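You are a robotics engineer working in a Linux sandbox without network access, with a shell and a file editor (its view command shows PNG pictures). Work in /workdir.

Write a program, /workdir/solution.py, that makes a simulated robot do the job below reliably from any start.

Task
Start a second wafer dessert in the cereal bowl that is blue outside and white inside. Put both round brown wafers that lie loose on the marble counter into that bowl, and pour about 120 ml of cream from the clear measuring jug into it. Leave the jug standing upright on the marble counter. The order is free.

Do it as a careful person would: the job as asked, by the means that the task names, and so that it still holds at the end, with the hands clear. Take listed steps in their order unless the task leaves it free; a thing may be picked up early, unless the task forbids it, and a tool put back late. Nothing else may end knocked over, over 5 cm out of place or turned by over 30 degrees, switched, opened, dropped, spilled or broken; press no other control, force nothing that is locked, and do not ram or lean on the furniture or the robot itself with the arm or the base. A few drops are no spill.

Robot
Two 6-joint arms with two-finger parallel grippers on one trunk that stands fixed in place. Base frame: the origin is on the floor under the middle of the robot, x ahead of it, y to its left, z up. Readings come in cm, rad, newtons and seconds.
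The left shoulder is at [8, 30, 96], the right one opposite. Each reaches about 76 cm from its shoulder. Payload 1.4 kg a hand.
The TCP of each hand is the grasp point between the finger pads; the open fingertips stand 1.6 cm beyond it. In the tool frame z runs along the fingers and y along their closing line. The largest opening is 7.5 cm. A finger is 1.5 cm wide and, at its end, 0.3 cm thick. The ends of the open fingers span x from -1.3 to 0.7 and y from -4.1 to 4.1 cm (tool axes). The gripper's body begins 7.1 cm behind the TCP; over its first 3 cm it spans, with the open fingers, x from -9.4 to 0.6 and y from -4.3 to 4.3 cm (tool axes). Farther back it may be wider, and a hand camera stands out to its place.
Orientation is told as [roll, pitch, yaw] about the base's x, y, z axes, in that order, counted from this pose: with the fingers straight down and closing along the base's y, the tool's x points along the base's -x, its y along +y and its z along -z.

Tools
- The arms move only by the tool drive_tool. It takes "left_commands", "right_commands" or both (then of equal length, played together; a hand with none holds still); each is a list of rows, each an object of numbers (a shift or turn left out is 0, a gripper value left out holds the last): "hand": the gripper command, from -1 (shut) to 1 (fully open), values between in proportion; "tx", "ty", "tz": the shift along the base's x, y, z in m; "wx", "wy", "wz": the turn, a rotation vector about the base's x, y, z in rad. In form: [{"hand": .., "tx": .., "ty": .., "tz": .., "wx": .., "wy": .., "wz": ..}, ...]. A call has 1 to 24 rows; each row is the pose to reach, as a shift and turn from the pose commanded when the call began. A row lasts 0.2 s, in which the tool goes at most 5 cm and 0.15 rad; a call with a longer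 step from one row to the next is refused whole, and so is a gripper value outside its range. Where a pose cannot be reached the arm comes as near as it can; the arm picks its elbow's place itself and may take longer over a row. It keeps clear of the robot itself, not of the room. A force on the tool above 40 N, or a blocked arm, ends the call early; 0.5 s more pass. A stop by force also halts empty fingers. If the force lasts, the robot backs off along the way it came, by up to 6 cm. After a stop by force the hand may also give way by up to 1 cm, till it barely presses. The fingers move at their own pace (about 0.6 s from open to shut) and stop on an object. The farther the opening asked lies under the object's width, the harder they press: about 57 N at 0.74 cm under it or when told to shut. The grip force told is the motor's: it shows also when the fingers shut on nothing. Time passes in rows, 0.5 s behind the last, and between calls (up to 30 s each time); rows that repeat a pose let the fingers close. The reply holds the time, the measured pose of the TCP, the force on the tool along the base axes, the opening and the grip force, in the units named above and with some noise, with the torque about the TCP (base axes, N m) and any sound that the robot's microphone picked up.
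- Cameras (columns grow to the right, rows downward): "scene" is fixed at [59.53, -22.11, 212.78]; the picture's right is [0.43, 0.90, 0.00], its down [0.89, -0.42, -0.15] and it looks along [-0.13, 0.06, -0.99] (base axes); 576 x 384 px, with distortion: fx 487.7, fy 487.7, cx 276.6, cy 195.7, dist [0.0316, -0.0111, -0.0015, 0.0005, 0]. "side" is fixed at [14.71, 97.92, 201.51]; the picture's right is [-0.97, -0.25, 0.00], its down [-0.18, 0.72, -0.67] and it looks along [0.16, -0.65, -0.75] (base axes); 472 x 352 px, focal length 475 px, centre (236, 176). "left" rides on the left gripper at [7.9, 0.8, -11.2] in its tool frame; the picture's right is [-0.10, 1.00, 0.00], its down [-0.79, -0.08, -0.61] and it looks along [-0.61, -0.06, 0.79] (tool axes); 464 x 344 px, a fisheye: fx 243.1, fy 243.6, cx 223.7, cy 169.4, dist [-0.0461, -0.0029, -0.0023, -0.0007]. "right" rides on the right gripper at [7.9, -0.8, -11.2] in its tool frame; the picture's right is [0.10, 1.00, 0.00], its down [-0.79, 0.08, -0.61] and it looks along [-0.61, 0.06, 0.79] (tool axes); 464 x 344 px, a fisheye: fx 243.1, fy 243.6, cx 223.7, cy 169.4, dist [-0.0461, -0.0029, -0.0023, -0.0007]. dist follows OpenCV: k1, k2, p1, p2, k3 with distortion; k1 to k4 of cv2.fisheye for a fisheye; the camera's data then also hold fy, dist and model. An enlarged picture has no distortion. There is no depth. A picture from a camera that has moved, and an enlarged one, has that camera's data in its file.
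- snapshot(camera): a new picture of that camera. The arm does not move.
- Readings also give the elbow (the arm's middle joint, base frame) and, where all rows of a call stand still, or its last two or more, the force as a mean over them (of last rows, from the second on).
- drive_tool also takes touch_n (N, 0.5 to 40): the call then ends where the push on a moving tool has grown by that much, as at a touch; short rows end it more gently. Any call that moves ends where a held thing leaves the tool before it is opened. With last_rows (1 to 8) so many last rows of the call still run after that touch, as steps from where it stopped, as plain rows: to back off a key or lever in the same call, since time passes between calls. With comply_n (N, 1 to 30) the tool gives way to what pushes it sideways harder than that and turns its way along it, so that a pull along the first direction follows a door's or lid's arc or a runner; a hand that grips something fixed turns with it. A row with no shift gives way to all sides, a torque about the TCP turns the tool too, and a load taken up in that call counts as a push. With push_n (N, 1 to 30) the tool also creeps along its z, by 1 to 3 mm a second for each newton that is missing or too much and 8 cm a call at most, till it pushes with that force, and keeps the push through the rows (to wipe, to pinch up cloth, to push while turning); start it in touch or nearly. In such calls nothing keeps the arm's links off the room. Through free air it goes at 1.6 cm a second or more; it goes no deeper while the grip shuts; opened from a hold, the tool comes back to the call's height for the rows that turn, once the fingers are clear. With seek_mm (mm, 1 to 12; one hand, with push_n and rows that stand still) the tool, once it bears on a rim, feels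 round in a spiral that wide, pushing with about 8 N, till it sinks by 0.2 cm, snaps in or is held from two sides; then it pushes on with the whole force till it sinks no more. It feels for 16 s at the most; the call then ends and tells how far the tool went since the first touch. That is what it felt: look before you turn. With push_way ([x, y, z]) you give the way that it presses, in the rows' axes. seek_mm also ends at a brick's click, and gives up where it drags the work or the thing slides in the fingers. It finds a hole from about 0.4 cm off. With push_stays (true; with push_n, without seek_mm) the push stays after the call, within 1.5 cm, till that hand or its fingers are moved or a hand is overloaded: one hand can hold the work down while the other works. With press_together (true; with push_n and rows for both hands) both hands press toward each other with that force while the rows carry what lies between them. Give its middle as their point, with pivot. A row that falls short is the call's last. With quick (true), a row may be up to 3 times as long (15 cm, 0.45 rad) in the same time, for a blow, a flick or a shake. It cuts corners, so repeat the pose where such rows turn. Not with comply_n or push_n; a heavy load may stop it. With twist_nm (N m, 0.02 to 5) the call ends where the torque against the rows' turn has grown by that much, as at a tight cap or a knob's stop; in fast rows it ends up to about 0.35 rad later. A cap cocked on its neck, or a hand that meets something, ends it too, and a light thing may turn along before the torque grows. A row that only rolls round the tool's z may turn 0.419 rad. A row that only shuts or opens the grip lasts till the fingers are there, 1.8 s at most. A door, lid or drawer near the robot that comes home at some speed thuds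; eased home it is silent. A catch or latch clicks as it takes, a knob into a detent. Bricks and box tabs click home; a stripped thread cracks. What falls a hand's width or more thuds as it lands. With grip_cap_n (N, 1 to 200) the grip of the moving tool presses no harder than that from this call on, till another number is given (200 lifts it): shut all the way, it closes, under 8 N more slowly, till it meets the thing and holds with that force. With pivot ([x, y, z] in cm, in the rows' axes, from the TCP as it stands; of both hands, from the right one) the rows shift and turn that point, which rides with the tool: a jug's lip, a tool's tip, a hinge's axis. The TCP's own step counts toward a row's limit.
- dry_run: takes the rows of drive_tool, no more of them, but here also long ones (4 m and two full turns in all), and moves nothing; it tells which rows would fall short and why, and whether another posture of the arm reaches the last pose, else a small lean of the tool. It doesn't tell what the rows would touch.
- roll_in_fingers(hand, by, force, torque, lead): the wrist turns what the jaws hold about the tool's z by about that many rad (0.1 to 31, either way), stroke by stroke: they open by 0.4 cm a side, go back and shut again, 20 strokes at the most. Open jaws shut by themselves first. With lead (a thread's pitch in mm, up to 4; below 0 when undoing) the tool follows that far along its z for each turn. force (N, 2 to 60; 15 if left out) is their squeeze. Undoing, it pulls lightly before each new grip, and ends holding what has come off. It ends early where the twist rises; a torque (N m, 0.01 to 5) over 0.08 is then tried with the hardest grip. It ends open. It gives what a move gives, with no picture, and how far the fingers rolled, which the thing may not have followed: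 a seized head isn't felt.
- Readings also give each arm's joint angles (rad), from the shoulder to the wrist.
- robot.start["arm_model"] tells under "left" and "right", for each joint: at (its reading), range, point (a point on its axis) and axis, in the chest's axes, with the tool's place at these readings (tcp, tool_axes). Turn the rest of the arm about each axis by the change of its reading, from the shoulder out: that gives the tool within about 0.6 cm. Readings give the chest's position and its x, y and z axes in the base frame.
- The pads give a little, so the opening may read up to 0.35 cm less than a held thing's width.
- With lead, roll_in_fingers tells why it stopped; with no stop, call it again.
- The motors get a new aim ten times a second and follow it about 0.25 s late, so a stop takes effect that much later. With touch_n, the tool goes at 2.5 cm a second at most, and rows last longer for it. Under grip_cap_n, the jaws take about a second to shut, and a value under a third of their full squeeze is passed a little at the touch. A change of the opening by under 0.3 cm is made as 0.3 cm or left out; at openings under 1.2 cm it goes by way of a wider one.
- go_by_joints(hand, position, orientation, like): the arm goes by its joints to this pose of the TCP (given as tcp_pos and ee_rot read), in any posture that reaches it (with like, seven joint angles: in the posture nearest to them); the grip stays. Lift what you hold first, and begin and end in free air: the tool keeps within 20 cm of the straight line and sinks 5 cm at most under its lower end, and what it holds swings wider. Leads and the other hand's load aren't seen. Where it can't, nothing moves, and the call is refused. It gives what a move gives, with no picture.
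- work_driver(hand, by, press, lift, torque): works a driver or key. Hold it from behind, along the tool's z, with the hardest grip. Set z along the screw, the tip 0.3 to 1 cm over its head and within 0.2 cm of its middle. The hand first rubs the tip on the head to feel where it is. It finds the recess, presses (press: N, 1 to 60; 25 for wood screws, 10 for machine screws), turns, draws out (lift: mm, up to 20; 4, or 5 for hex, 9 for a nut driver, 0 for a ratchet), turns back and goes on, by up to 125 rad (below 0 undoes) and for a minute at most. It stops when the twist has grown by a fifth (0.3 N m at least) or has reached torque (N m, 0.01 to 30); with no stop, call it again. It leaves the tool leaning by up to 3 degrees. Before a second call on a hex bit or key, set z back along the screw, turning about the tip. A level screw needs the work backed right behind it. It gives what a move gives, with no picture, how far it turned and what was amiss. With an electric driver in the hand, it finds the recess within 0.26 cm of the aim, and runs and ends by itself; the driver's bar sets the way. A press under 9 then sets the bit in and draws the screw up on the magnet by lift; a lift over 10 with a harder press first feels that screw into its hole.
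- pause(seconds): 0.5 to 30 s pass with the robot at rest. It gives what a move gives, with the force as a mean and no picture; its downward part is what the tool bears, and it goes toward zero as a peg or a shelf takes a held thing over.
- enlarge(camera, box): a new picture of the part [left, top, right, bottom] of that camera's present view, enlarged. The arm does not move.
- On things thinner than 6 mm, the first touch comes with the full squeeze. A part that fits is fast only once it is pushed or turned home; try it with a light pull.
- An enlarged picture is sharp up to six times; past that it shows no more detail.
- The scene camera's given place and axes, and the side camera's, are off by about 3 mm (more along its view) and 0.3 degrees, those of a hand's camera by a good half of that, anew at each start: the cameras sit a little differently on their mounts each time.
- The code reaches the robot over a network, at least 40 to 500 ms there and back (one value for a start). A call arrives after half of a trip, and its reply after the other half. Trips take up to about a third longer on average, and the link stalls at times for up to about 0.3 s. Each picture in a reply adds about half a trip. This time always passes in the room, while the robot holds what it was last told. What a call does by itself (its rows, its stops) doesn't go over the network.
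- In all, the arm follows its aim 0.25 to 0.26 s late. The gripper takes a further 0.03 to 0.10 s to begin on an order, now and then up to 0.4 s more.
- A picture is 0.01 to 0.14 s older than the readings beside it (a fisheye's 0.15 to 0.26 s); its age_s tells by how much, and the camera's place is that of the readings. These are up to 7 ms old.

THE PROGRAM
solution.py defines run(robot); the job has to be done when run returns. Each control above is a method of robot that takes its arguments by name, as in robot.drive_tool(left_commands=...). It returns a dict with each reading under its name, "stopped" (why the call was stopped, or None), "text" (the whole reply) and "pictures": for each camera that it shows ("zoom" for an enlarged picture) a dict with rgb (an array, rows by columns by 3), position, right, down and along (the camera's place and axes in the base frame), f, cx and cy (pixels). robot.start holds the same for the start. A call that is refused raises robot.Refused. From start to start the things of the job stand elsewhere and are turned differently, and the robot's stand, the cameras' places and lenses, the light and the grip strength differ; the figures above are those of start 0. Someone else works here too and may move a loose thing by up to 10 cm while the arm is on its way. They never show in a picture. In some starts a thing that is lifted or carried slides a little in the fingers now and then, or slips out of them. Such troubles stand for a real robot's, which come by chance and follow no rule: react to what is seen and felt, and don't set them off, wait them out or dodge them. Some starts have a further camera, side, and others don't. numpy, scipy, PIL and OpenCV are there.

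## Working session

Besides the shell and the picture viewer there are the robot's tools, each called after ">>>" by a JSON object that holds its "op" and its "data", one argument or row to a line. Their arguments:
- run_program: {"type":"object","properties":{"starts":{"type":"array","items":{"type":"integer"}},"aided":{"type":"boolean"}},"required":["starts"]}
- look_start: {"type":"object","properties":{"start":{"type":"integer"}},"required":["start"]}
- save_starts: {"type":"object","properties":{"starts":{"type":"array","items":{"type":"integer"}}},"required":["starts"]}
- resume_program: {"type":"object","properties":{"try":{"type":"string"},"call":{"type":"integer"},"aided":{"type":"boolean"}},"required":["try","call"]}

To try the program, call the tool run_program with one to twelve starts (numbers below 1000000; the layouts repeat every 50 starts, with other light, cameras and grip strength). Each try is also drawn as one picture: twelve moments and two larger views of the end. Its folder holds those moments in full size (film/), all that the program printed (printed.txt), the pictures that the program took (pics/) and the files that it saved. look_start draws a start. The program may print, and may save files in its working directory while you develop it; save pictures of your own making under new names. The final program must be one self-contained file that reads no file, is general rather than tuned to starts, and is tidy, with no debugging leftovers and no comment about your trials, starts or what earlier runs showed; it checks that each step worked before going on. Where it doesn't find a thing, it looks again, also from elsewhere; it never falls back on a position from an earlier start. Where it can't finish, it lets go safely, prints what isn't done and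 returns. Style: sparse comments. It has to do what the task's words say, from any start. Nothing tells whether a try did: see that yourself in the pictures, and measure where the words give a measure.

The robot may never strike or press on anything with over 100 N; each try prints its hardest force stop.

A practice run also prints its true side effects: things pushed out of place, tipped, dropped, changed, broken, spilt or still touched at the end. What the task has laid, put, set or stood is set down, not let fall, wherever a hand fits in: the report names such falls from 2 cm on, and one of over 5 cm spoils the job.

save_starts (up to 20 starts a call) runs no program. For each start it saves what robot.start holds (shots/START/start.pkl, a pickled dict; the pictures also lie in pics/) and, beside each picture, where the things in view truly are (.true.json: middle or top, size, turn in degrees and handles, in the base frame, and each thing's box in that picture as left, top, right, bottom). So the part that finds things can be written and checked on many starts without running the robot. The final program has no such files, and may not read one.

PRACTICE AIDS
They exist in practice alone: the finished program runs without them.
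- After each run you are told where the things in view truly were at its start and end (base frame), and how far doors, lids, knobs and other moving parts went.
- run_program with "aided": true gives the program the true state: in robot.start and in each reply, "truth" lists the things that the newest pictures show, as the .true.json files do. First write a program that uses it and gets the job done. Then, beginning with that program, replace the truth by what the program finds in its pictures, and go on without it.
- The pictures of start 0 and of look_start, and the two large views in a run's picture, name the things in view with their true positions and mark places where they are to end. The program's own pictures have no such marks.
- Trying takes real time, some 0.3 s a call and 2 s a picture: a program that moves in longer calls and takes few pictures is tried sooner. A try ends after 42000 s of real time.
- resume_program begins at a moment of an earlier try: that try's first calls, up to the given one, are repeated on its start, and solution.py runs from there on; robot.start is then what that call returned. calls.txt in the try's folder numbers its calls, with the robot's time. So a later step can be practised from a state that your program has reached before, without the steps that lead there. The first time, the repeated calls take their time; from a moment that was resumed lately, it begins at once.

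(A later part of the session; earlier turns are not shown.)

```bash
cd /workdir; grep -h " P \| B " runs/066_start512/log.txt | tail -44 | cut -c1-120; cat dev/q5.py
```

```text
#147 t271 B 0.80 0.13/72
#147 t271 P B 0.00 J T [0.00 0] -> 0.00 = 0.00 rate 0.00
#150 t275 B 0.88 0.14/80
#150 t275 P B 0.00 J T [1.10 0] -> 0.79 = 0.00 rate 0.00
#153 t278 B 0.90 0.15/76
#153 t278 P B 0.00 J T [4.27 0] -> 3.07 = 0.00 rate 0.00
#156 t280 B 0.88 0.17/66
#156 t280 P B 0.00 J T [12.82 0] -> 9.23 = 7.45 rate 0.95
#159 t283 B 0.90 0.17/56
#159 t283 P B 0.00 J T [6.94 0] -> 5.00 = 7.33 rate 0.68
#162 t286 B 0.90 0.18/60
#162 t286 P B 0.00 J T [2.13 0] -> 1.54 = 3.38 rate 0.00
#165 t289 B 0.90 0.17/57
#165 t289 P B 0.00 J T [0.63 0] -> 0.45 = -0.44 rate 0.00
#168 t291 B 0.90 0.20/59
#168 t291 P B 0.00 J T [13.51 0] -> 9.73 = 6.13 rate 0.48
#171 t294 B 0.90 0.22/52
#171 t294 P B 0.00 J T [14.43 0] -> 10.39 = 10.86 rate 1.31
#174 t297 B 1.18 0.23/59
#174 t297 P B 20.22 J T [25.51 14.26] -> 20.97 = 19.80 rate 2.28
#177 t300 B 1.44 0.18/117
#177 t300 P B 33.49 J T [39.99 24.99] -> 34.30 = 31.59 rate 3.05
#180 t302 B 1.64 0.14/104
#180 t302 P B 45.13 J T [55.74 52.15] -> 48.53 = 47.40 rate 4.66
#183 t305 B 1.96 0.16/78
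#183 t305 P B 66.32 J T [67.01 61.52] -> 66.02 = 64.79 rate 5.55
#186 t308 B 2.16 0.20/63
#186 t308 P B 81.26 J T [79.96 79.04] -> 80.71 = 80.67 rate 6.01
#189 t310 B 2.26 0.20/58
#189 t310 P B 89.24 J T [87.78 81.40] -> 88.11 = 90.82 rate 5.16
#192 t313 B 2.36 0.20/71
#192 t313 P B 97.58 J T [97.29 81.57] -> 95.94 = 97.22 rate 3.82
#195 t315 B 2.70 0.20/44
#195 t315 P B 128.16 J T [99.78 83.83] -> 107.34 = 105.98 rate 3.50
#198 t318 B 2.74 0.20/44
#198 t318 P B 131.97 J T [104.42 99.02] -> 115.71 = 115.93 rate 3.83
from p3 import *
D=pickle.load(open('pours2.pkl','rb')); E=[]; Z=[]
for mode in ('all','noB','noJ'):
  E=[]; rates=[]
  for n,d in D.items():
    if n[:3]=='036': continue
    r=d['rows']; t=np.linspace(r[0,0],r[-1,0],len(r)); m=Meter(0); tr=[]
    for ti,x in zip(t,r):
        edge=(x[7],x[9]/1000) if x[8]>0.09 and mode!='noB' else None
        m.update(ti,edge,.92*x[2] if mode!='noJ' else np.nan,x[3]); tr.append((m.amount,m.rate))
    E.append(((d['P']+d['calm'])/2-m.amount,n)); rates.append(np.std(np.diff(np.array(tr)[-8:,1])))
    if n in('065:473','065:475','054:404') and mode=='all': print(n,np.round(tr).T.astype(int))
  e=np.array([x[0] for x in E if x[1]!='065:473']); print(mode,'mean %.1f sd %.1f'%(e.mean(),e.std()),[(round(a),b) for a,b in sorted(E)[:3]+sorted(E)[-4:]],'rate noise %.1f'%np.mean(rates))
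print('old rate noise',np.mean([np.std(np.diff(d['rows'][-8:,5])) for d in D.values()]))
```

```bash
cd /workdir; cp -r src dev/src_066; python3 dev/final.py /tmp/final.py; wc /tmp/final.py; sed -n 1,420p /tmp/final.py
```

```text
unused in bowl_from_above {'eye'}
unused in round_rim {'eye'}
unused in jug_from_above {'eye'}
long lines: [(1241, 132)] lines 1656
 1656  9019 75380 /tmp/final.py
"""Puts the two loose wafers into the cereal bowl and pours 120 ml of cream over them."""
import re

import cv2
import numpy as np
from scipy import ndimage
from scipy.spatial import cKDTree
from scipy.spatial.transform import Rotation

# Lengths are in cm, volumes in ml, angles in rad.
COUNTER = 90.0
UP = np.array([0.0, 0.0, 1.0])
rad = np.radians
norm = np.linalg.norm


class Trouble(Exception):
    pass


class Sagged(Trouble):
    """A loaded arm trailed its command too far, was stopped, and has sunk."""


def turn(v):
    return cv2.Rodrigues(np.asarray(v, float))[0]


def turn_of(R):
    return Rotation.from_matrix(R).as_rotvec()


def about_z(a):
    return turn([0, 0, a])


def heading(a):
    return np.array([np.cos(a), np.sin(a), 0.0])


def bearing(v):
    return np.arctan2(v[1], v[0])


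def wrap(a):
    return (a + np.pi) % (2 * np.pi) - np.pi


def unit(v):
    return v / (norm(v, axis=-1, keepdims=True) + 1e-12)


def gap(a, b):
    return norm(np.asarray(a)[..., :2] - np.asarray(b)[..., :2], axis=-1)


def ring(r, z, a):
    return np.stack(np.broadcast_arrays(r * np.cos(a), r * np.sin(a), z), -1)


class Pose:
    def __init__(self, p=(0, 0, 0), R=np.eye(3)):
        self.p, self.R = np.array(p, float), np.array(R, float)

    def __call__(self, points):
        return np.asarray(points, float) @ self.R.T + self.p

    def __mul__(self, other):
        return Pose(self(other.p), self.R @ other.R)

    def inverse(self):
        return Pose(-self.R.T @ self.p, self.R.T)

    def moved(self, shift=(0, 0, 0), rotation=(0, 0, 0)):
        return Pose(self.p + shift, turn(rotation) @ self.R)

    def plus(self, way):
        return self.moved(way[:3], way[3:])

    def way_to(self, other):
        """The shift and the turn that lead to other."""
        return np.r_[other.p - self.p, turn_of(other.R @ self.R.T)]

    def off(self, other):
        return norm(self.way_to(other).reshape(2, 3), axis=1)

    def toward(self, other, share):
        return self.plus(self.way_to(other) * share)

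    @property
    def yaw(self):
        return bearing(self.R[:, 0])

    @property
    def lean(self):
        return np.arccos(np.clip(self.R[2, 2], -1, 1))


class View:
    """A picture with its camera."""

    def __init__(self, picture):
        self.rgb = np.asarray(picture["rgb"], np.float32)
        self.size = np.array(self.rgb.shape[1::-1])
        self.eye = np.array(picture["position"], float)
        self.axes = np.array([picture["right"], picture["down"], picture["along"]], float)
        self.f = np.array([picture["f"], picture.get("fy", picture["f"])], float)
        self.centre = np.array([picture["cx"], picture["cy"]], float)
        self.dist = picture.get("dist")
        self.fisheye = picture.get("model") == "fisheye"
        self.layers = {}

    def _bend(self, xy):
        if self.dist is None:
            return xy
        k, r2 = self.dist, (xy ** 2).sum(-1, keepdims=True)
        if self.fisheye:
            r = np.sqrt(r2) + 1e-9
            t = np.arctan(r)
            return xy * t * (1 + k[0] * t ** 2 + k[1] * t ** 4 + k[2] * t ** 6 + k[3] * t ** 8) / r
        r2 = np.minimum(r2, 2.0)
        cross = 2 * xy[..., :1] * xy[..., 1:] * np.array([k[2], k[3]])
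        return xy * (1 + k[0] * r2 + k[1] * r2 ** 2 + k[4] * r2 ** 3) + cross + (r2 + 2 * xy ** 2) * np.array([k[3], k[2]])

    def project(self, points):
        d = (np.asarray(points, float) - self.eye) @ self.axes.T
        return self._bend(d[..., :2] / np.maximum(d[..., 2:], 1e-3)) * self.f + self.centre

    def rays(self, pixels):
        bent = (np.asarray(pixels, float) - self.centre) / self.f
        xy = bent.copy()
        for _ in range(0 if self.dist is None else 25):
            xy += (bent - self._bend(xy)) * (1 + (xy ** 2).sum(-1, keepdims=True) * self.fisheye) ** 0.7
        return unit(np.concatenate([xy, np.ones_like(xy[..., :1])], -1) @ self.axes)

    def shows(self, pixels, margin=2):
        return ((pixels >= margin) & (pixels < self.size - 1 - margin)).all(-1)

    def scale(self, point):
        """Pixels per cm about point."""
        across = np.cross(unit(point - self.eye), self.axes[:2])
        return norm(self.project(point + 0.1 * unit(across)) - self.project(point), axis=1).mean() / 0.1

    def layer(self, name, blur=0.8):
        if (name, blur) not in self.layers:
            r, g, b = np.log(cv2.GaussianBlur(self.rgb, (0, 0), 0.6) + 20).transpose(2, 0, 1)
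            image = {"blue": b - r, "red": r - g - np.maximum(g - b, 0), "light": (r + g + b) / 3,
                     "colour": np.dstack([r, g, b])}[name]
            self.layers[name, blur] = cv2.GaussianBlur(image, (0, 0), blur)
        return self.layers[name, blur]


def sample(image, pixels):
    grid = pixels.reshape(-1, pixels.shape[-2], 2).astype(np.float32)
    values = cv2.remap(image, grid[..., 0], grid[..., 1], cv2.INTER_LINEAR, borderMode=cv2.BORDER_REPLICATE)
    return values.reshape(pixels.shape[:-1] + image.shape[2:])


class Edge:
    """Points of a thing's outline, with what the picture shows across it."""

    def __init__(self, points, along, outward, layer, kind, full, width=0.0):
        self.points, self.along, self.outward = points, along, outward
        self.layer, self.kind, self.full, self.width = layer, kind, full, width

    def in_view(self, view, pose):
        pixels = view.project(pose(self.points))
        t = unit(view.project(pose(self.points + 0.05 * self.along)) - pixels)
        normals = np.stack([t[:, 1], -t[:, 0]], -1)
        out = view.project(pose(self.points + 0.05 * self.outward)) - pixels
        return pixels, normals * np.sign((normals * out).sum(-1, keepdims=True) + 1e-12)

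    def response(self, view, pixels, normals, step):
        """From 0 to about 1: how much each pixel looks like this edge."""
        image = view.layer(self.layer, round(3 * step) / 5)
        inner, outer = sample(image, pixels - step * normals), sample(image, pixels + step * normals)
        if self.kind == "change":
            value = norm(outer - inner, axis=-1)
        elif self.kind in ("rise", "fall"):
            value = (outer - inner) * (1 if self.kind == "rise" else -1)
        else:
            inner, outer = sample(image, pixels - 2 * step * normals), sample(image, pixels + 2 * step * normals)
            middle = sample(image, pixels)
            ridge, valley = middle - np.maximum(inner, outer), np.minimum(inner, outer) - middle
            value = {"ridge": ridge, "valley": valley, "line": np.maximum(ridge, valley)}[self.kind]
        value = np.maximum(value, 0) * view.shows(pixels)
        return value / (value + self.full)


def likely_poses(view, outline, pose, span, swings):
    """Poses shifted across the line of sight, or swung about the eye, whose outlines lie well on the picture."""
    edges, score = outline(pose.inverse()(view.eye)), 0
    middle = pose(np.vstack([edge.points for edge in edges]).mean(0))
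    scale = view.scale(middle)
    step = max(1.0, span * scale / 20)
    axis = np.arange(-span * scale, span * scale + 0.1, step)
    shifts = np.stack(np.meshgrid(axis, axis), -1)
    for edge in edges:
        pixels, normals = edge.in_view(view, pose)
        response = edge.response(view, pixels + shifts[:, :, None], normals, max(step, edge.width * scale))
        score = score + response.sum(-1) / max(len(pixels), 1)
    top = score == ndimage.maximum_filter(score, 5)
    rays, sight = view.rays(view.project(middle) + shifts[top][np.argsort(-score[top])[:3]]), middle - view.eye
    return [Pose(view.eye + ray * norm(sight), turn(swing * np.cross(unit(sight), ray))) * pose.moved(-middle)
            for ray in rays for swing in swings]


def fit(view, outline, prior, spread, search):
    """Finds a thing's outline near prior. Gives the pose and each edge's share of matched points."""
    deeper = 0.45 * min(search, spread[2]) * unit(prior.p - view.eye)
    ways, swings = ((-1, 0, 1), (0, 1)) if norm(deeper) > 0.5 else ((0,), (0,))
    starts = [prior] + [pose for way in ways for pose in likely_poses(view, outline, prior.moved(way * deeper), search, swings)]
    return max((refine(view, outline, prior, spread, start) for start in starts), key=lambda found: sum(found[1]))


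def refine(view, outline, prior, spread, pose, spans=(0.6, 0.45, 0.45, 0.3, 0.2, 0.15)):
    spread = np.asarray(spread, float)
    scale = view.scale(pose(np.vstack([edge.points for edge in outline(pose.inverse()(view.eye))]).mean(0)))
    for span in spans:
        reach = max(3.0, span * scale)
        offsets = np.linspace(-reach, reach, 41)
        found = []
        for edge in outline(pose.inverse()(view.eye)):
            pixels, normals = edge.in_view(view, pose)
            step = max(1.0, reach / 10, edge.width * scale)
            score = edge.response(view, pixels[:, None] + offsets[:, None] * normals[:, None], normals[:, None], step)
            score = ndimage.gaussian_filter1d(score, 1.0, axis=1) * (1 - 0.3 * (offsets / reach) ** 2)
            at = offsets[score.argmax(1)]
            found.append((edge.points, pixels + at[:, None] * normals, normals, score.max(1)))
        points, targets, normals, strength = (np.concatenate(part) for part in zip(*found))

        def misses(p):
            return ((view.project(p(points)) - targets) * normals).sum(-1)

        noise = max(0.8, reach / 4)
        for _ in range(4):
            miss = misses(pose)
            slope = np.stack([(misses(pose.plus(d)) - miss) / 1e-3 for d in np.eye(6) * 1e-3], -1)
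            weight = strength ** 2 / (1 + (miss / noise) ** 2) ** 2 / noise ** 2
            pose = pose.plus(np.linalg.solve(slope.T * weight @ slope + np.diag(spread ** -2.0),
                                             -slope.T @ (weight * miss) - prior.way_to(pose) / spread ** 2))
    good = (np.abs(misses(pose)) < max(1.5, 0.1 * scale)) & (strength > 0.3)
    return pose, [part.mean() if len(part) else 0.0 for part in np.split(good, np.cumsum([len(f[0]) for f in found])[:-1])]


def circle(r, z, angles, *look):
    return Edge(ring(r, z, angles), ring(1, 0, angles + np.pi / 2), ring(1, 0, angles), *look)


def flanks(radii, heights, eye, *look):
    """The silhouette of a round body seen from eye."""
    slope = np.gradient(radii, heights)
    facing = (radii + slope * (eye[2] - heights)) / norm(eye[:2])
    seen = np.abs(facing) < 1
    a = bearing(eye) + np.r_[np.arccos(facing[seen]), -np.arccos(facing[seen])]
    r, z, s = (np.tile(v[seen], 2) for v in (radii, heights, slope))
    points, outward = ring(r, z, a), unit(ring(1, -s, a))
    return Edge(points, unit(np.cross(outward, points - eye)), outward, *look)


# Shapes, as heights and radii over each thing's foot. The jug's x axis points to its handle.
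BOWL_RIM = 6.8
BOWL_OUTSIDE = ([0, 0.8, 1.5, 2.5, 3.5, 4.5, 5.5, 6.5, 6.8], [3.4, 3.6, 4.6, 5.7, 6.4, 6.9, 7.2, 7.4, 7.45])
BOWL_INSIDE = ([0.75, 0.95, 1.5, 2.5, 3.13, 4.12, 5.5, 6.8], [3.0, 3.42, 4.15, 5.25, 5.75, 6.33, 6.85, 7.1])
JUG_RIM = 14.42
JUG_OUTSIDE = ([0, JUG_RIM], [5.02, 5.97])
JUG_INSIDE = ([0.35, JUG_RIM], [4.84, 5.77])
JUG_MARKS = np.array([2.0, 3.6, 5.13, 6.62, 8.04, 9.42, 10.74, 12.03])
JUG_LIP = np.array([-7.1, 0, JUG_RIM])
JUG_BAR = 9.45
WAFER = ([0.0, 0.15, 0.3, 0.45, 0.6, 0.7, 0.8], [1.42, 1.42, 1.33, 1.15, 0.88, 0.62, 0.0])
AROUND = np.linspace(-np.pi, np.pi, 72, endpoint=False)
PLACES = np.stack(np.meshgrid(np.arange(28, 82, 0.5), np.arange(-52, 48, 0.5), [COUNTER], indexing="ij"), -1)[:, :, 0]
STANDING = [2, 2, 1e-3, 1e-4, 1e-4, 1e-3]
FROM_HAND = [2, 2, 2, 0.07, 0.07, 1e-3]


def radius(shape, z):
    return np.interp(z, *shape)


def content(shape, level):
    z = np.linspace(shape[0][0], max(level, shape[0][0]), 60)
    return np.pi * np.mean(radius(shape, z) ** 2) * (z[-1] - z[0])


def shell(shape):
    return np.vstack([ring(radius(shape, z), z, AROUND[::2]) for z in np.linspace(0, shape[0][-1], 14)])


def jug_rim(a):
    return ring(5.88 + 1.21 * np.exp(-(wrap(a - np.pi) / 0.31) ** 2), JUG_RIM, a)


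BOWL_BODY = np.vstack([shell(BOWL_OUTSIDE), shell(BOWL_INSIDE)])
JUG_HANDLE = np.array([(x, y, z) for y in (-0.7, 0.7) for x, z in
                       [(9.45, z) for z in np.arange(3.5, 13)] + [(x, 13.4) for x in np.arange(6, 10)]])
JUG_BODY = np.vstack([shell(JUG_OUTSIDE), jug_rim(AROUND), JUG_HANDLE])


def facing(eye, half):
    return bearing(eye) + np.linspace(-half, half, 30)


def bowl_from_above(eye):
    return [circle(7.33, BOWL_RIM, AROUND, "blue", "rise", 0.06)]


def bowl_from_aside(eye):
    z, near = np.arange(1, 6.6, 0.25), facing(eye, 1.3)
    return [circle(7.3, BOWL_RIM, near, "blue", "rise", 0.1),
            circle(7.3, BOWL_RIM, near + np.pi, "colour", "change", 0.1),
            flanks(radius(BOWL_OUTSIDE, z), z, eye, "blue", "fall", 0.1)]


def round_rim(eye):
    return [circle(5.88, JUG_RIM, AROUND, "light", "valley", 0.05, 0.1)]


def jug_from_above(eye):
    a = np.r_[AROUND, np.pi + np.linspace(-0.5, 0.5, 24)]
    along = unit(jug_rim(a + 0.01) - jug_rim(a))
    return [Edge(jug_rim(a), along, ring(1, 0, a), "light", "valley", 0.06, 0.1)]


def jug_top(eye):
    z, rim = np.linspace(5, 14, 16), jug_from_above(eye)[0]
    return [Edge(rim.points, rim.along, rim.outward, "light", "line", 0.06),
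            flanks(radius(JUG_OUTSIDE, z), z, eye, "colour", "change", 0.1)]


def wafer_outline(eye):
    z, near = np.linspace(0.05, 0.78, 25), facing(eye, 1.4)
    return [circle(1.42, 0.05, near, "blue", "rise", 0.15), flanks(radius(WAFER, z), z, eye, "blue", "rise", 0.15)]


def at_places(view, image, points):
    pixels = view.project(PLACES.reshape(-1, 1, 3) + points)
    return (sample(image.astype(np.float32), pixels) * view.shows(pixels)).mean(-1).reshape(PLACES.shape[:2])


def edge_at_places(view, edge):
    points = PLACES.reshape(-1, 1, 3) + edge.points
    pixels = view.project(points)
    normals = unit(view.project(points + 0.05 * edge.outward) - pixels)
    return edge.response(view, pixels, normals, 1.0).mean(-1).reshape(PLACES.shape[:2])


def peaks(score, least, most=3):
    score = ndimage.gaussian_filter(score, 0.5)
    top = (score == ndimage.maximum_filter(score, 7)) & (score > least)
    return PLACES[top][np.argsort(-score[top])[:most]]


def tints(view):
    """The picture's log colours against those of the marble."""
    colour = view.layer("colour", 0.3)
    pixels = view.project(PLACES[30:70:2, ::2].reshape(-1, 3))
    return (colour - np.median(sample(colour, pixels[view.shows(pixels)][None])[0], 0)).transpose(2, 0, 1)


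def bowl_candidates(view):
    r, g, b = tints(view)
    white = (np.abs(r - b) < 0.35) & (g > -0.5)
    inside = np.vstack([ring(k, BOWL_RIM, AROUND[::4]) for k in (2.5, 4.5, 6.3)])
    return peaks(edge_at_places(view, bowl_from_above(None)[0]) * at_places(view, white, inside) ** 2, 0.2)


def jug_candidates(view):
    return peaks(edge_at_places(view, round_rim(None)[0]), 0.15)


def wafer_candidates(view):
    r, g, b = tints(view)
    brown = np.minimum(r - g, g - b) > 0.14
    inside = np.vstack([ring(k, 0.4, AROUND[::9]) for k in (0.4, 0.9)])
    beside = np.vstack([ring(k, 0.4, AROUND[::4]) for k in (2.3, 3.0)])
    places = peaks(at_places(view, brown, inside) - 2 * at_places(view, r - b > 0.3, beside), 0.35, 8)

    def warmth(points, percentile):
        return np.percentile(sample(r - b, view.project(points)[None]), percentile)

    return [place for place in places if warmth(place + inside, 50) > warmth(place + beside, 80) + 0.33]


def on_jug(places, outward, *look):
    """An edge on the jug's wall, from azimuths in degrees, heights, and outward ways as (round, up)."""
    (a, z), (sideways, upward) = np.transpose(places), np.transpose(outward)
    tangent = ring(1, 0, rad(a) + np.pi / 2)
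    return Edge(ring(radius(JUG_OUTSIDE, z), z, rad(a)), upward[:, None] * tangent + sideways[:, None] * UP,
                sideways[:, None] * tangent + upward[:, None] * UP, *look)


def jug_scale():
    """The red marks, their numbers, and the ends of both."""
    marks, numbers, ends = [], [], []
    for i, z in enumerate(JUG_MARKS):
        marks += [((a, z), (0, 1)) for a in np.arange(-109, -94 if i % 2 else -101, 2.5)]
        if i % 2:
            numbers += [((a, z), (0, 1)) for a in np.linspace(-88.5, -79, 5)]
            ends += [((-67 if i == 7 else -77, z + dz), (1, 0)) for dz in np.linspace(-0.12, 0.12, 5)]
        else:
            ends += [((-100.7, z), (1, 0))] * 2
    return [on_jug(*zip(*marks), "red", "ridge", 0.04, 0.05), on_jug(*zip(*numbers), "red", "ridge", 0.04, 0.28),
            on_jug(*zip(*ends), "red", "fall", 0.04, 0.2)]


def jug_from_aside(eye):
    z, low = np.linspace(3, 13.5, 10), np.linspace(0.5, 2.2, 8)
    return jug_scale() + [circle(4.85, 0.35, facing(eye, 1.1), "light", "fall", 0.1),
                          flanks(radius(JUG_INSIDE, low), low, eye, "colour", "change", 0.1),
                          flanks(radius(JUG_OUTSIDE, z), z, eye, "colour", "change", 0.2)]


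def jug_in_hand(eye):
    z = np.linspace(0.5, 9.5, 16)
    return jug_scale() + [circle(5.0, 0.03, facing(eye, 1.1), "colour", "change", 0.1),
                          flanks(radius(JUG_OUTSIDE, z), z, eye, "colour", "change", 0.1)]
```

```bash
cd /workdir; sed -n 420,850p /tmp/final.py
```

```text
def cavity():
    z = np.arange(0.4, JUG_RIM, 0.1)
    r, a = np.sqrt((np.arange(400) + 0.5) / 400), np.arange(400) * 2.39996
    wall = radius(JUG_INSIDE, z)[:, None]
    return ring(wall * r, z[:, None], a + 7 * z[:, None]).reshape(-1, 3), np.repeat(np.pi * wall ** 2 * 0.1 / 400, 400)


JUG_CELLS, JUG_CELL_SIZES = cavity()


def cream_volume(up, height):
    """What the jug holds under the plane at height along up, in the jug's frame."""
    return JUG_CELL_SIZES @ np.clip((height - JUG_CELLS @ up) / 0.2 + 0.5, 0, 1)


def cream_height(up, volume):
    heights = JUG_CELLS @ up
    order = np.argsort(heights)
    return np.interp(volume, np.cumsum(JUG_CELL_SIZES[order]), heights[order])


def shore(up, height):
    """Points where that plane meets the jug's wall and floor, and how they move as it rises."""
    a = np.linspace(0, 2 * np.pi, 1440, endpoint=False)
    rising = ring(0.066, 1, a)
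    points = ring(4.817, 0, a)
    points += rising * ((height - points @ up) / (rising @ up))[:, None]
    dry = points[:, 2] < JUG_INSIDE[0][0]
    points[dry] = ring(JUG_INSIDE[1][0], JUG_INSIDE[0][0], a[dry])
    rising[dry] = up * [1, 1, 0]
    rising /= (rising @ up)[:, None]
    points += rising * (height - points @ up)[:, None]
    run = np.r_[0, np.cumsum(norm(np.diff(points, axis=0), axis=1))]
    even = np.searchsorted(run, np.linspace(0, run[-1], 150, endpoint=False))
    return points[even], rising[even]


def gauge(view, jug, up, volume, span, lean):
    """The cream's surface within span and lean of the given one: its normal, the volume, and how well it shows."""
    points, rising = shore(up, cream_height(up, volume))
    along = unit(np.roll(points, 1, 0) - np.roll(points, -1, 0))
    low = points[:, 2] < 8.5
    edge = Edge(points[low], along[low], rising[low], "colour", "change", 0.08)
    middle = edge.points.mean(0)
    rises = np.arange(-1, 1, 0.04 / (span + 9 * lean + 0.3)) * (span + 9 * lean + 0.3)
    pixels = view.project(jug(edge.points[:, None] + rises[:, None] * edge.outward[:, None]))
    response = edge.response(view, pixels, edge.in_view(view, jug)[1][:, None], max(1.2, 0.07 * view.scale(jug(middle))))
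    response -= ndimage.uniform_filter1d(response, 25, axis=1)
    side, grid = unit(np.cross(up, [0, 1, 0])), np.arange(-lean, lean + 1e-6, 0.01)
    leans = (grid[:, None, None] * side + grid[:, None] * np.cross(up, side)).reshape(-1, 3)
    lifts = np.arange(-span, span + 1e-6, 0.04)
    at = (lifts[:, None, None] - leans @ (edge.points - middle).T - rises[0]) / 0.04
    score = sample(response, np.stack(np.broadcast_arrays(at, np.arange(len(edge.points))), -1)).mean(-1)
    best = np.unravel_index(score.argmax(), score.shape)[0]
    weight = np.maximum(score - 0.8 * score.max(), 1e-9) * (np.abs(lifts - lifts[best]) < 0.25)[:, None]
    middle = middle + np.average(lifts, weights=weight.sum(1)) * up
    up = unit(up + np.average(leans, axis=0, weights=weight.sum(0)))
    return up, cream_volume(up, middle @ up), score.max()


def standing_volume(view, jug):
    """The cream in the upright jug, seen from well above its surface."""
    top = min(jug.inverse()(view.eye)[2] - 1.5, 8.0)
    return gauge(view, jug, UP, content(JUG_INSIDE, (top + 1) / 2), (top - 1) / 2, 0.02)[1:]


def bowl_level(view, bowl):
    """The height of the cream's outermost edge on the bowl's wall, how well it shows, and how ragged it is."""
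    levels, a = np.arange(0.8, 4.6, 0.02), np.linspace(0, 2 * np.pi, 120, endpoint=False)[:, None]
    pixels, outer = (view.project(bowl(ring(radius(BOWL_INSIDE, levels) + more, levels, a))) for more in (0, 0.05))
    response = Edge(None, None, None, "light", "fall", 0.05).response(view, pixels, unit(outer - pixels), 1.2)
    score = ndimage.gaussian_filter1d(response.mean(0), 2.0)
    score = (score - np.median(score)) * (score == ndimage.maximum_filter1d(score, 15)) * (levels < 4.4)
    i = np.flatnonzero(score >= 0.7 * score.max())[-1]
    near = ndimage.gaussian_filter(response / (10 - 9 * response), (0.7, 1.0)) * (np.abs(levels - levels[i]) < 0.37)
    top = near.max(1, keepdims=True)
    weight = np.maximum(near - 0.6 * top, 1e-9) * (np.abs(levels - levels[near.argmax(1), None]) < 0.15)
    edge = weight @ levels / weight.sum(1)
    bends = np.abs(edge - (np.roll(edge, 4) + np.roll(edge, -4)) / 2)
    return levels[i], score[i], np.median(bends[top[:, 0] >= 0.4 * np.percentile(top, 70)])


def calm_cream(level):
    """Cream at rest climbs the wall a little."""
    return content(BOWL_INSIDE, level - np.interp(level, [2.5, 2.95], [0.19, 0.26]))


def stirred_cream(level):
    return content(BOWL_INSIDE, level + 0.1) * (level > 1.05)


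def brown_in_bowl(view, bowl):
    """The places in the bowl, 0.2 cm apart, that wafers cover."""
    cells = np.stack(np.meshgrid(*[np.arange(-6.4, 6.5, 0.2)] * 2, [1.5]), -1).reshape(-1, 3)
    cells = cells[gap(cells, [0, 0]) < 6.4]
    blue = sample(view.layer("blue"), view.project(bowl(cells))[None])[0]
    return cells[blue < np.median(blue) - 0.2]


def from_hand(view):
    return view.eye[2] < COUNTER + 50


def fit_bowl(view, place):
    if from_hand(view):
        bowl, shares = fit(view, bowl_from_aside, Pose(place), FROM_HAND, 3.0)
        return Pose([*bowl.p[:2], COUNTER]), np.mean(shares)
    bowl, (rim,) = fit(view, bowl_from_above, Pose(place), STANDING, 2.0)
    across = sample(view.layer("blue", 0.3), view.project(bowl(ring(np.arange(6.8, 8.2, 0.05), BOWL_RIM, AROUND[:, None]))))
    blue = np.mean(across.max(1) - np.maximum(across[:, 0], np.minimum(across[:, -1], 0.3)) > 0.08)
    return Pose(bowl.p), min(rim, 2 * blue)


def fit_jug(view, place):
    """The jug by its rim, and its heading by the spout."""
    if from_hand(view):
        first, outline, spread = jug_top, jug_top, FROM_HAND
    else:
        first, outline, spread = round_rim, jug_from_above, STANDING
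    jug = fit(view, first, Pose(place), spread, 2.5)[0]
    rim, turned = outline(jug.inverse()(view.eye))[0], [jug * Pose(R=about_z(a)) for a in AROUND]
    jug = max(turned, key=lambda pose: rim.response(view, *(part[None] for part in rim.in_view(view, pose)), 2.0).sum())
    jug, shares = refine(view, outline, jug, spread[:5] + [0.06], jug, (0.4, 0.3, 0.2, 0.15))
    return Pose([*jug.p[:2], COUNTER], about_z(jug.yaw)), shares[0]


def tipped(azimuth, tilt):
    return about_z(azimuth + np.pi) @ turn([0, -tilt, 0])


def brimming_tilt(volume):
    """The tilt at which the jug holds just that much."""
    tilts = rad(np.arange(88, 10, -4))
    return np.interp(volume, [cream_volume(up, JUG_LIP @ up) for up in (tipped(0, a)[2] for a in tilts)], tilts)


DOWN = np.diag([-1.0, 1.0, -1.0])
HAND_CAMERA = (7.9, 0, -11.2)
ELBOW_STRAIGHT = 0.45
JOINT_MARGIN = 0.07
SHOULDER_PLAY = 0.038
LOADED = 2.5
ROW_KEYS = ("tx", "ty", "tz", "wx", "wy", "wz")


def aim(azimuth, pitch):
    """Fingers that lean by pitch from straight down toward azimuth, and close level."""
    return about_z(azimuth) @ turn([0, -pitch, 0]) @ DOWN


def backed(pose, distance):
    return pose.moved(-distance * pose.R[:, 2])


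def line(a, b, step=2.0, swing=0.08):
    n = max(1, int(np.ceil((a.off(b) / (step, swing)).max())))
    return [a.toward(b, (i + 1) / n) for i in range(n)]


def hand_balls(opening):
    """The hand as balls (x, y, z, radius) in the tool's frame."""
    finger = [(-0.4, 0.15, 1.0, 0.1), (-0.8, 0.4, -1.5, 0.7), (-0.8, 0.8, -4, 1.2), (-3.5, 0.8, -4.5, 1.3),
              (-0.9, 1.0, -6.3, 1.5), (-4.4, 1.0, -6.5, 1.5), (-8, 1.0, -6.8, 1.5)]
    balls = [(x, side * (opening / 2 + y), z, r) for x, y, z, r in finger for side in (-1, 1)]
    balls += [(x, y, -8.9, 2.0) for x in (-1.2, -4.4, -7.6) for y in (-2.5, 0, 2.5)]
    balls += [(-4.4, 0, -13, 3.5), (-9.5, 0, -12, 2.5), (-4.4, 0, -18, 4.5), (-4.4, 0, -24, 5.5),
              (1, 0, -13, 1.0), (4.5, 0, -12, 1.0), (*HAND_CAMERA, 1.8)]
    return np.array(balls)


def hand_at(poses, opening):
    balls = hand_balls(opening)
    return np.array([pose(balls[:, :3]) for pose in poses]), balls[:, 3]


def clearance(poses, opening, things):
    """For each pose, the room between the hand and the points of things or the counter."""
    points, radii = hand_at(poses, opening)
    room = points[..., 2] - COUNTER + 2.0 * (radii < 1.25) * (hand_balls(opening)[:, 2] > -5)
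    if len(things):
        room = np.minimum(room, cKDTree(things).query(points, distance_upper_bound=12)[0])
    return (room - radii).min(1)


class Chain:
    """An arm's kinematics, for many poses at once."""

    def __init__(self, model, chest):
        self.live = norm(model["axis"], axis=1) > 0.5
        self.rest, self.limits, points, axes = (np.array(model[k], float)[self.live] for k in ("at", "range", "point", "axis"))
        self.points, self.axes = points + chest, unit(axes)
        self.limits[2, 0] = ELBOW_STRAIGHT
        self.limits += [JOINT_MARGIN, -JOINT_MARGIN]
        self.tool = Pose(np.array(model["tcp"]) + chest, Rotation.from_matrix(np.transpose(model["tool_axes"])).as_matrix())

    def forward(self, joints):
        R, t = np.tile(np.eye(3), (len(joints), 1, 1)), np.zeros((len(joints), 3))
        places, axes = [], []
        for axis, point, angle in zip(self.axes, self.points, (joints - self.rest).T):
            places.append(R @ point + t)
            axes.append(R @ axis)
            R = R @ Rotation.from_rotvec(angle[:, None] * axis).as_matrix()
            t = places[-1] - R @ point
        return R @ self.tool.p + t, R @ self.tool.R, np.stack(places, 1), np.stack(axes, 1)

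    def poses(self, joints):
        return [Pose(p, R) for p, R in zip(*self.forward(joints)[:2])]

    def solve(self, poses):
        """The joints for each pose, and their slack to the limits (below 0 where it is out of reach)."""
        goal_p, goal_R = np.array([pose.p for pose in poses]), np.array([pose.R for pose in poses])
        joints = np.tile(self.rest, (len(poses), 1))
        for _ in range(22):
            p, R, places, axes = self.forward(joints)
            miss = np.c_[(goal_p - p) / 20, turn_of(goal_R @ R.transpose(0, 2, 1))]
            slope = np.concatenate([np.cross(axes, p[:, None] - places) / 20, axes], -1)
            pull = (slope @ miss[..., None])[..., 0]
            slope *= ~((joints <= self.limits[:, 0]) & (pull < 0) | (joints >= self.limits[:, 1]) & (pull > 0))[..., None]
            damping = (1e-3 + 0.5 * norm(miss, axis=1))[:, None, None] * np.eye(6)
            step = np.linalg.solve(slope @ slope.transpose(0, 2, 1) + damping, slope @ miss[..., None])[..., 0]
            step *= np.minimum(1, 0.4 / (np.abs(step).max(1, keepdims=True) + 1e-9))
            joints = np.clip(joints + step, *self.limits.T)
        slack = np.minimum(joints - self.limits[:, 0], self.limits[:, 1] - joints).min(1)
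        return joints, slack - 5 * norm(miss, axis=1)

    def sweep(self, a, b):
        """Poses along an even motion of the joints, short enough for rows."""
        trial = self.poses(np.linspace(a, b, 11))
        longest = np.max([x.off(y) for x, y in zip(trial, trial[1:])], 0)
        return self.poses(np.linspace(a, b, 2 + int(10 * (longest / (3.0, 0.11)).max())))[1:]


class Arm:
    def __init__(self, rig, side):
        self.rig, self.side, self.sign = rig, side, 1 if side == "left" else -1
        start = rig.robot.start
        self.chain = Chain(start["arm_model"][side], np.array(start["chest position"]))
        self.aimed, self.lost_lead, self.pinch_trim = self.pose, None, 0.0

    def read(self, name):
        return np.array(self.rig.state[f"{self.side}_{name}"], float)

    @property
    def pose(self):
        return Pose(self.read("tcp_pos"), Rotation.from_euler("xyz", self.read("ee_rot")).as_matrix() @ DOWN)

    @property
    def joints(self):
        return self.read("joint angles")[self.chain.live]

    @property
    def width(self):
        return float(self.read("width"))

    @property
    def lead(self):
        """How far the command lies ahead of the soft arm."""
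        return self.pose.way_to(self.aimed) if self.lost_lead is None else self.lost_lead

    def command(self, poses, opening=None, **options):
        """Drives through these commanded poses. Tells whether the arm could reach them all."""
        for i in range(0, len(poses), 24):
            lead, batch = self.lead, poses[i:i + 24]
            rows = [dict(zip(ROW_KEYS, (self.aimed.way_to(pose) / [100, 100, 100, 1, 1, 1]).tolist())) for pose in batch]
            for row in rows if opening is not None else []:
                row["hand"] = float(np.clip(opening / 3.75 - 1, -1, 1))
            reply = self.rig.call("drive_tool", **{self.side + "_commands": rows}, **options)
            self.lost_lead = None
            if reply["stopped"] and "blocked;" in reply["stopped"] and lead[2] > LOADED:
                self.aimed, self.lost_lead = batch[-1].plus(-lead), lead
                raise Sagged("the arm has sunk under its load")
            if reply["stopped"]:
                self.aimed = self.pose.plus(0.4 * lead)
                raise Trouble(f"the move {reply['stopped'].split(';')[0]}")
            short = re.search(r"\(row (\d+):.*? short by ([\d.]+) cm and ([\d.]+) rad", reply["text"])
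            if short:
                row, *lack = map(float, short.groups())
                last, wanted = ([self.aimed] + batch)[int(row) - 1:int(row) + 1]
                self.aimed = wanted.toward(last, min(1, max(np.array(lack) / np.add(last.off(wanted), [0.01, 0.02]))))
                return False
            self.aimed = batch[-1]
        return True

    def shifted(self, change):
        """The way that the tool goes with this change of the joints."""
        here, there = self.chain.poses(np.array([self.joints, self.joints + change]))
        return here.way_to(there)

    def follow(self, poses, start=None, **options):
        """Drives along poses that begin at start, with the command's present lead."""
        lead = start.way_to(self.aimed) if start else self.lead
        poses = [pose.plus(lead) for pose in poses]
        poses = line(self.aimed, poses[0], 3.5, 0.12) + poses[1:]
        if lead[2] > LOADED:
            # A loaded shoulder sticks: it needs a push to rise, which is taken off again at the end.
            shoulder = self.chain.solve([self.aimed] + poses)[0][:, 1]
            push = self.shifted([0, min(0, shoulder[-1] - shoulder.min() - SHOULDER_PLAY), 0, 0, 0, 0])
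            shares = [0.5] + [1] * len(poses) + [1, 0.7, 0.35, 0]
            if push[2] > 0.3:
                poses = [pose.plus(push * share) for pose, share in zip([self.aimed] + poses + poses[-1:] * 4, shares)]
        return self.command(poses, **options)

    def creep(self, way):
        """A small move of the loaded arm in which the shoulder doesn't rise."""
        change = np.diff(self.chain.solve([self.pose, self.pose.plus(way)])[0], axis=0)[0]
        way = way + self.shifted(min(change[1], 0) * np.array([0, -1, 1, 0, 0, 0]))
        self.command(line(self.aimed, self.aimed.plus(way), 0.3, 0.012))

    def glide(self, *goals, step=2.0, swing=0.08):
        return self.follow([pose for a, b in zip((self.pose,) + goals, goals) for pose in line(a, b, step, swing)])

    def settle(self, goal, near, tries=3, step=1.0):
        for _ in range(tries):
            if np.all(self.pose.off(goal) < (near, 0.03)):
                break
            self.glide(goal, step=step, swing=0.05)
        if self.pose.off(goal)[0] > near + 1.5:
            raise Trouble(f"the {self.side} hand doesn't get to its place")

    def swung(self, pose, rise):
        """What a turn of the shoulder alone makes of pose, as it rises by about that much."""
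        shoulder, axis = (part[0, 1] for part in self.chain.forward(self.joints[None])[2:])
        return Pose(shoulder, turn(axis * rise / np.cross(axis, pose.p - shoulder)[2])) * pose.moved(-shoulder)

    def swing_to(self, height, near):
        """Rises or sinks by the shoulder alone, which is steady even where the arm is nearly stretched."""
        for _ in range(3):
            rise = height - self.pose.p[2]
            if abs(rise) < near:
                break
            self.command([self.swung(self.aimed, part) for part in np.linspace(0, rise, 2 + int(abs(rise) / 0.7))[1:]])
        if abs(height - self.pose.p[2]) > near + 1.2:
            raise Trouble(f"the {self.side} hand doesn't get to its height")

    def grip(self, opening, **options):
        self.command([self.aimed] * 3, opening, **options)

    def route(self, goal, things, opening):
        here, routes = self.pose, []
        ends = clearance([here, goal], opening, things)
        detours = [[backed(end, rise / 2).moved(UP * rise * 0.7) for end, rise in ((here, up), (goal, down)) if rise]
                   for up, down in ((0, 0), (6, 0), (0, 6), (6, 6), (12, 12), (20, 20))]
        detours += [[stop.moved((max(here.p[2], goal.p[2]) + rise - stop.p[2]) * UP) for stop in (here.toward(goal, share), goal)]
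                    for share in (0.1, 0.3, 0.55) for rise in (0.7, 2.0)]
        for stops in detours:
            joints = [self.joints, *self.chain.solve(stops + [goal])[0]]
            poses = [pose for a, b in zip(joints, joints[1:]) for pose in self.chain.sweep(a, b)]
            from_ends = np.array([[norm(pose.p - end.p) for end in (here, goal)] for pose in poses])
            needed = np.minimum(3.0, (ends - 0.5 + 0.2 * from_ends).min(1))
            length = sum(norm(b.p - a.p) + abs(b.p[2] - a.p[2]) for a, b in zip([here] + poses, poses))
            routes.append((min(0, (clearance(poses, opening, things) - needed).min()), -length, poses))
        lack, _, poses = max(routes, key=lambda route: route[:2])
        if lack < -1.5:
            raise Trouble(f"the {self.side} hand has no free way")
        return poses

    def travel(self, goal, things, opening=None):
        """Goes by the joints to goal, over the things."""
        for _ in range(4):
            poses = self.route(goal, things, max(self.width, opening or 0))
            self.follow(poses, self.chain.poses(self.joints[None])[0], opening=opening)
            if np.all(self.pose.off(poses[-1]) < (3.5, 0.2)):
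                return
        raise Trouble(f"the {self.side} hand doesn't get to its place")


class Rig:
    """The robot with its latest readings, its arms and its cameras."""

    def __init__(self, robot):
        self.robot, self.state = robot, dict(robot.start)
        self.arms = {side: Arm(self, side) for side in ("left", "right")}
        self.seen = {name: View(picture) for name, picture in robot.start["pictures"].items()}
        self.mounts = {side: arm.pose.inverse() * Pose(self.seen[side].eye, self.seen[side].axes.T)
                       for side, arm in self.arms.items()}

    def call(self, name, **arguments):
        try:
            reply = getattr(self.robot, name)(**arguments)
        except self.robot.Refused as refusal:
            raise Trouble(f"{name} was refused: {refusal}")
        self.state.update(reply)
        return reply

    def look(self, camera):
        return View(self.call("snapshot", camera=camera)["pictures"][camera])

    def close_look(self, camera, points, margin):
        """An enlarged picture of these points and of what lies within margin of them."""
        lens = self.seen[camera]
        if camera in self.arms:
            place = self.arms[camera].pose * self.mounts[camera]
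            lens.eye, lens.axes = place.p, place.R.T
        d = (np.atleast_2d(points) - lens.eye) @ lens.axes.T
        depth = np.maximum(d[:, 2:], 1.0)
        window = np.clip([((d[:, :2] - margin) / depth).min(0), ((d[:, :2] + margin) / depth).max(0)], -2, 2)
        widest = np.abs(window).max(0)
        widest *= min(1, 1.95 / norm(widest))
        (x0, y0), (x1, y1) = np.clip(window, -widest, widest)
        corners = lens.project(lens.eye + np.array([[[x, y, 1] for x in (x0, x1)] for y in (y0, y1)]) @ lens.axes)
        low = np.maximum([corners[:, 0, 0].max(), corners[0, :, 1].max()], 0)
        high = np.minimum([corners[:, 1, 0].min(), corners[1, :, 1].min()], lens.size)
        if (high - low).min() < 16:
            return self.look(camera)
        return View(self.call("enlarge", camera=camera, box=[int(round(v)) for v in (*low, *high)])["pictures"]["zoom"])


def apart(points, others):
    return cKDTree(others).query(points)[0].min()


class Scene:
    """Where the things stand, and the hands' ways among them."""

    def __init__(self, rig):
        self.rig, self.arms = rig, list(rig.arms.values())
        self.bowl = self.jug = None
        self.wafers, self.brown, self.cream = [], np.zeros((0, 3)), np.nan
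        self.front, self.setbacks, self.chance = np.inf, 0, np.random.default_rng(0)
        self.misread = {arm: Pose() for arm in self.arms}

    def things(self):
        bodies = ((self.bowl, BOWL_BODY), (self.jug, JUG_BODY))
        return np.vstack([np.zeros((0, 3))] + [pose(body) for pose, body in bodies if pose])

    def merits(self, arm, paths, opening, things=None, least=(0.0, 0.3), care=0, misread=Pose()):
        """How well each path suits the arm, by its slack in the joints and its room. Setbacks give others a chance."""
        poses = [pose for path in paths for pose in path]
        slack = arm.chain.solve([misread * pose for pose in poses])[1].reshape(len(paths), -1).min(1)
        room = clearance(poses, opening, self.things() if things is None else things).reshape(len(paths), -1).min(1)
```

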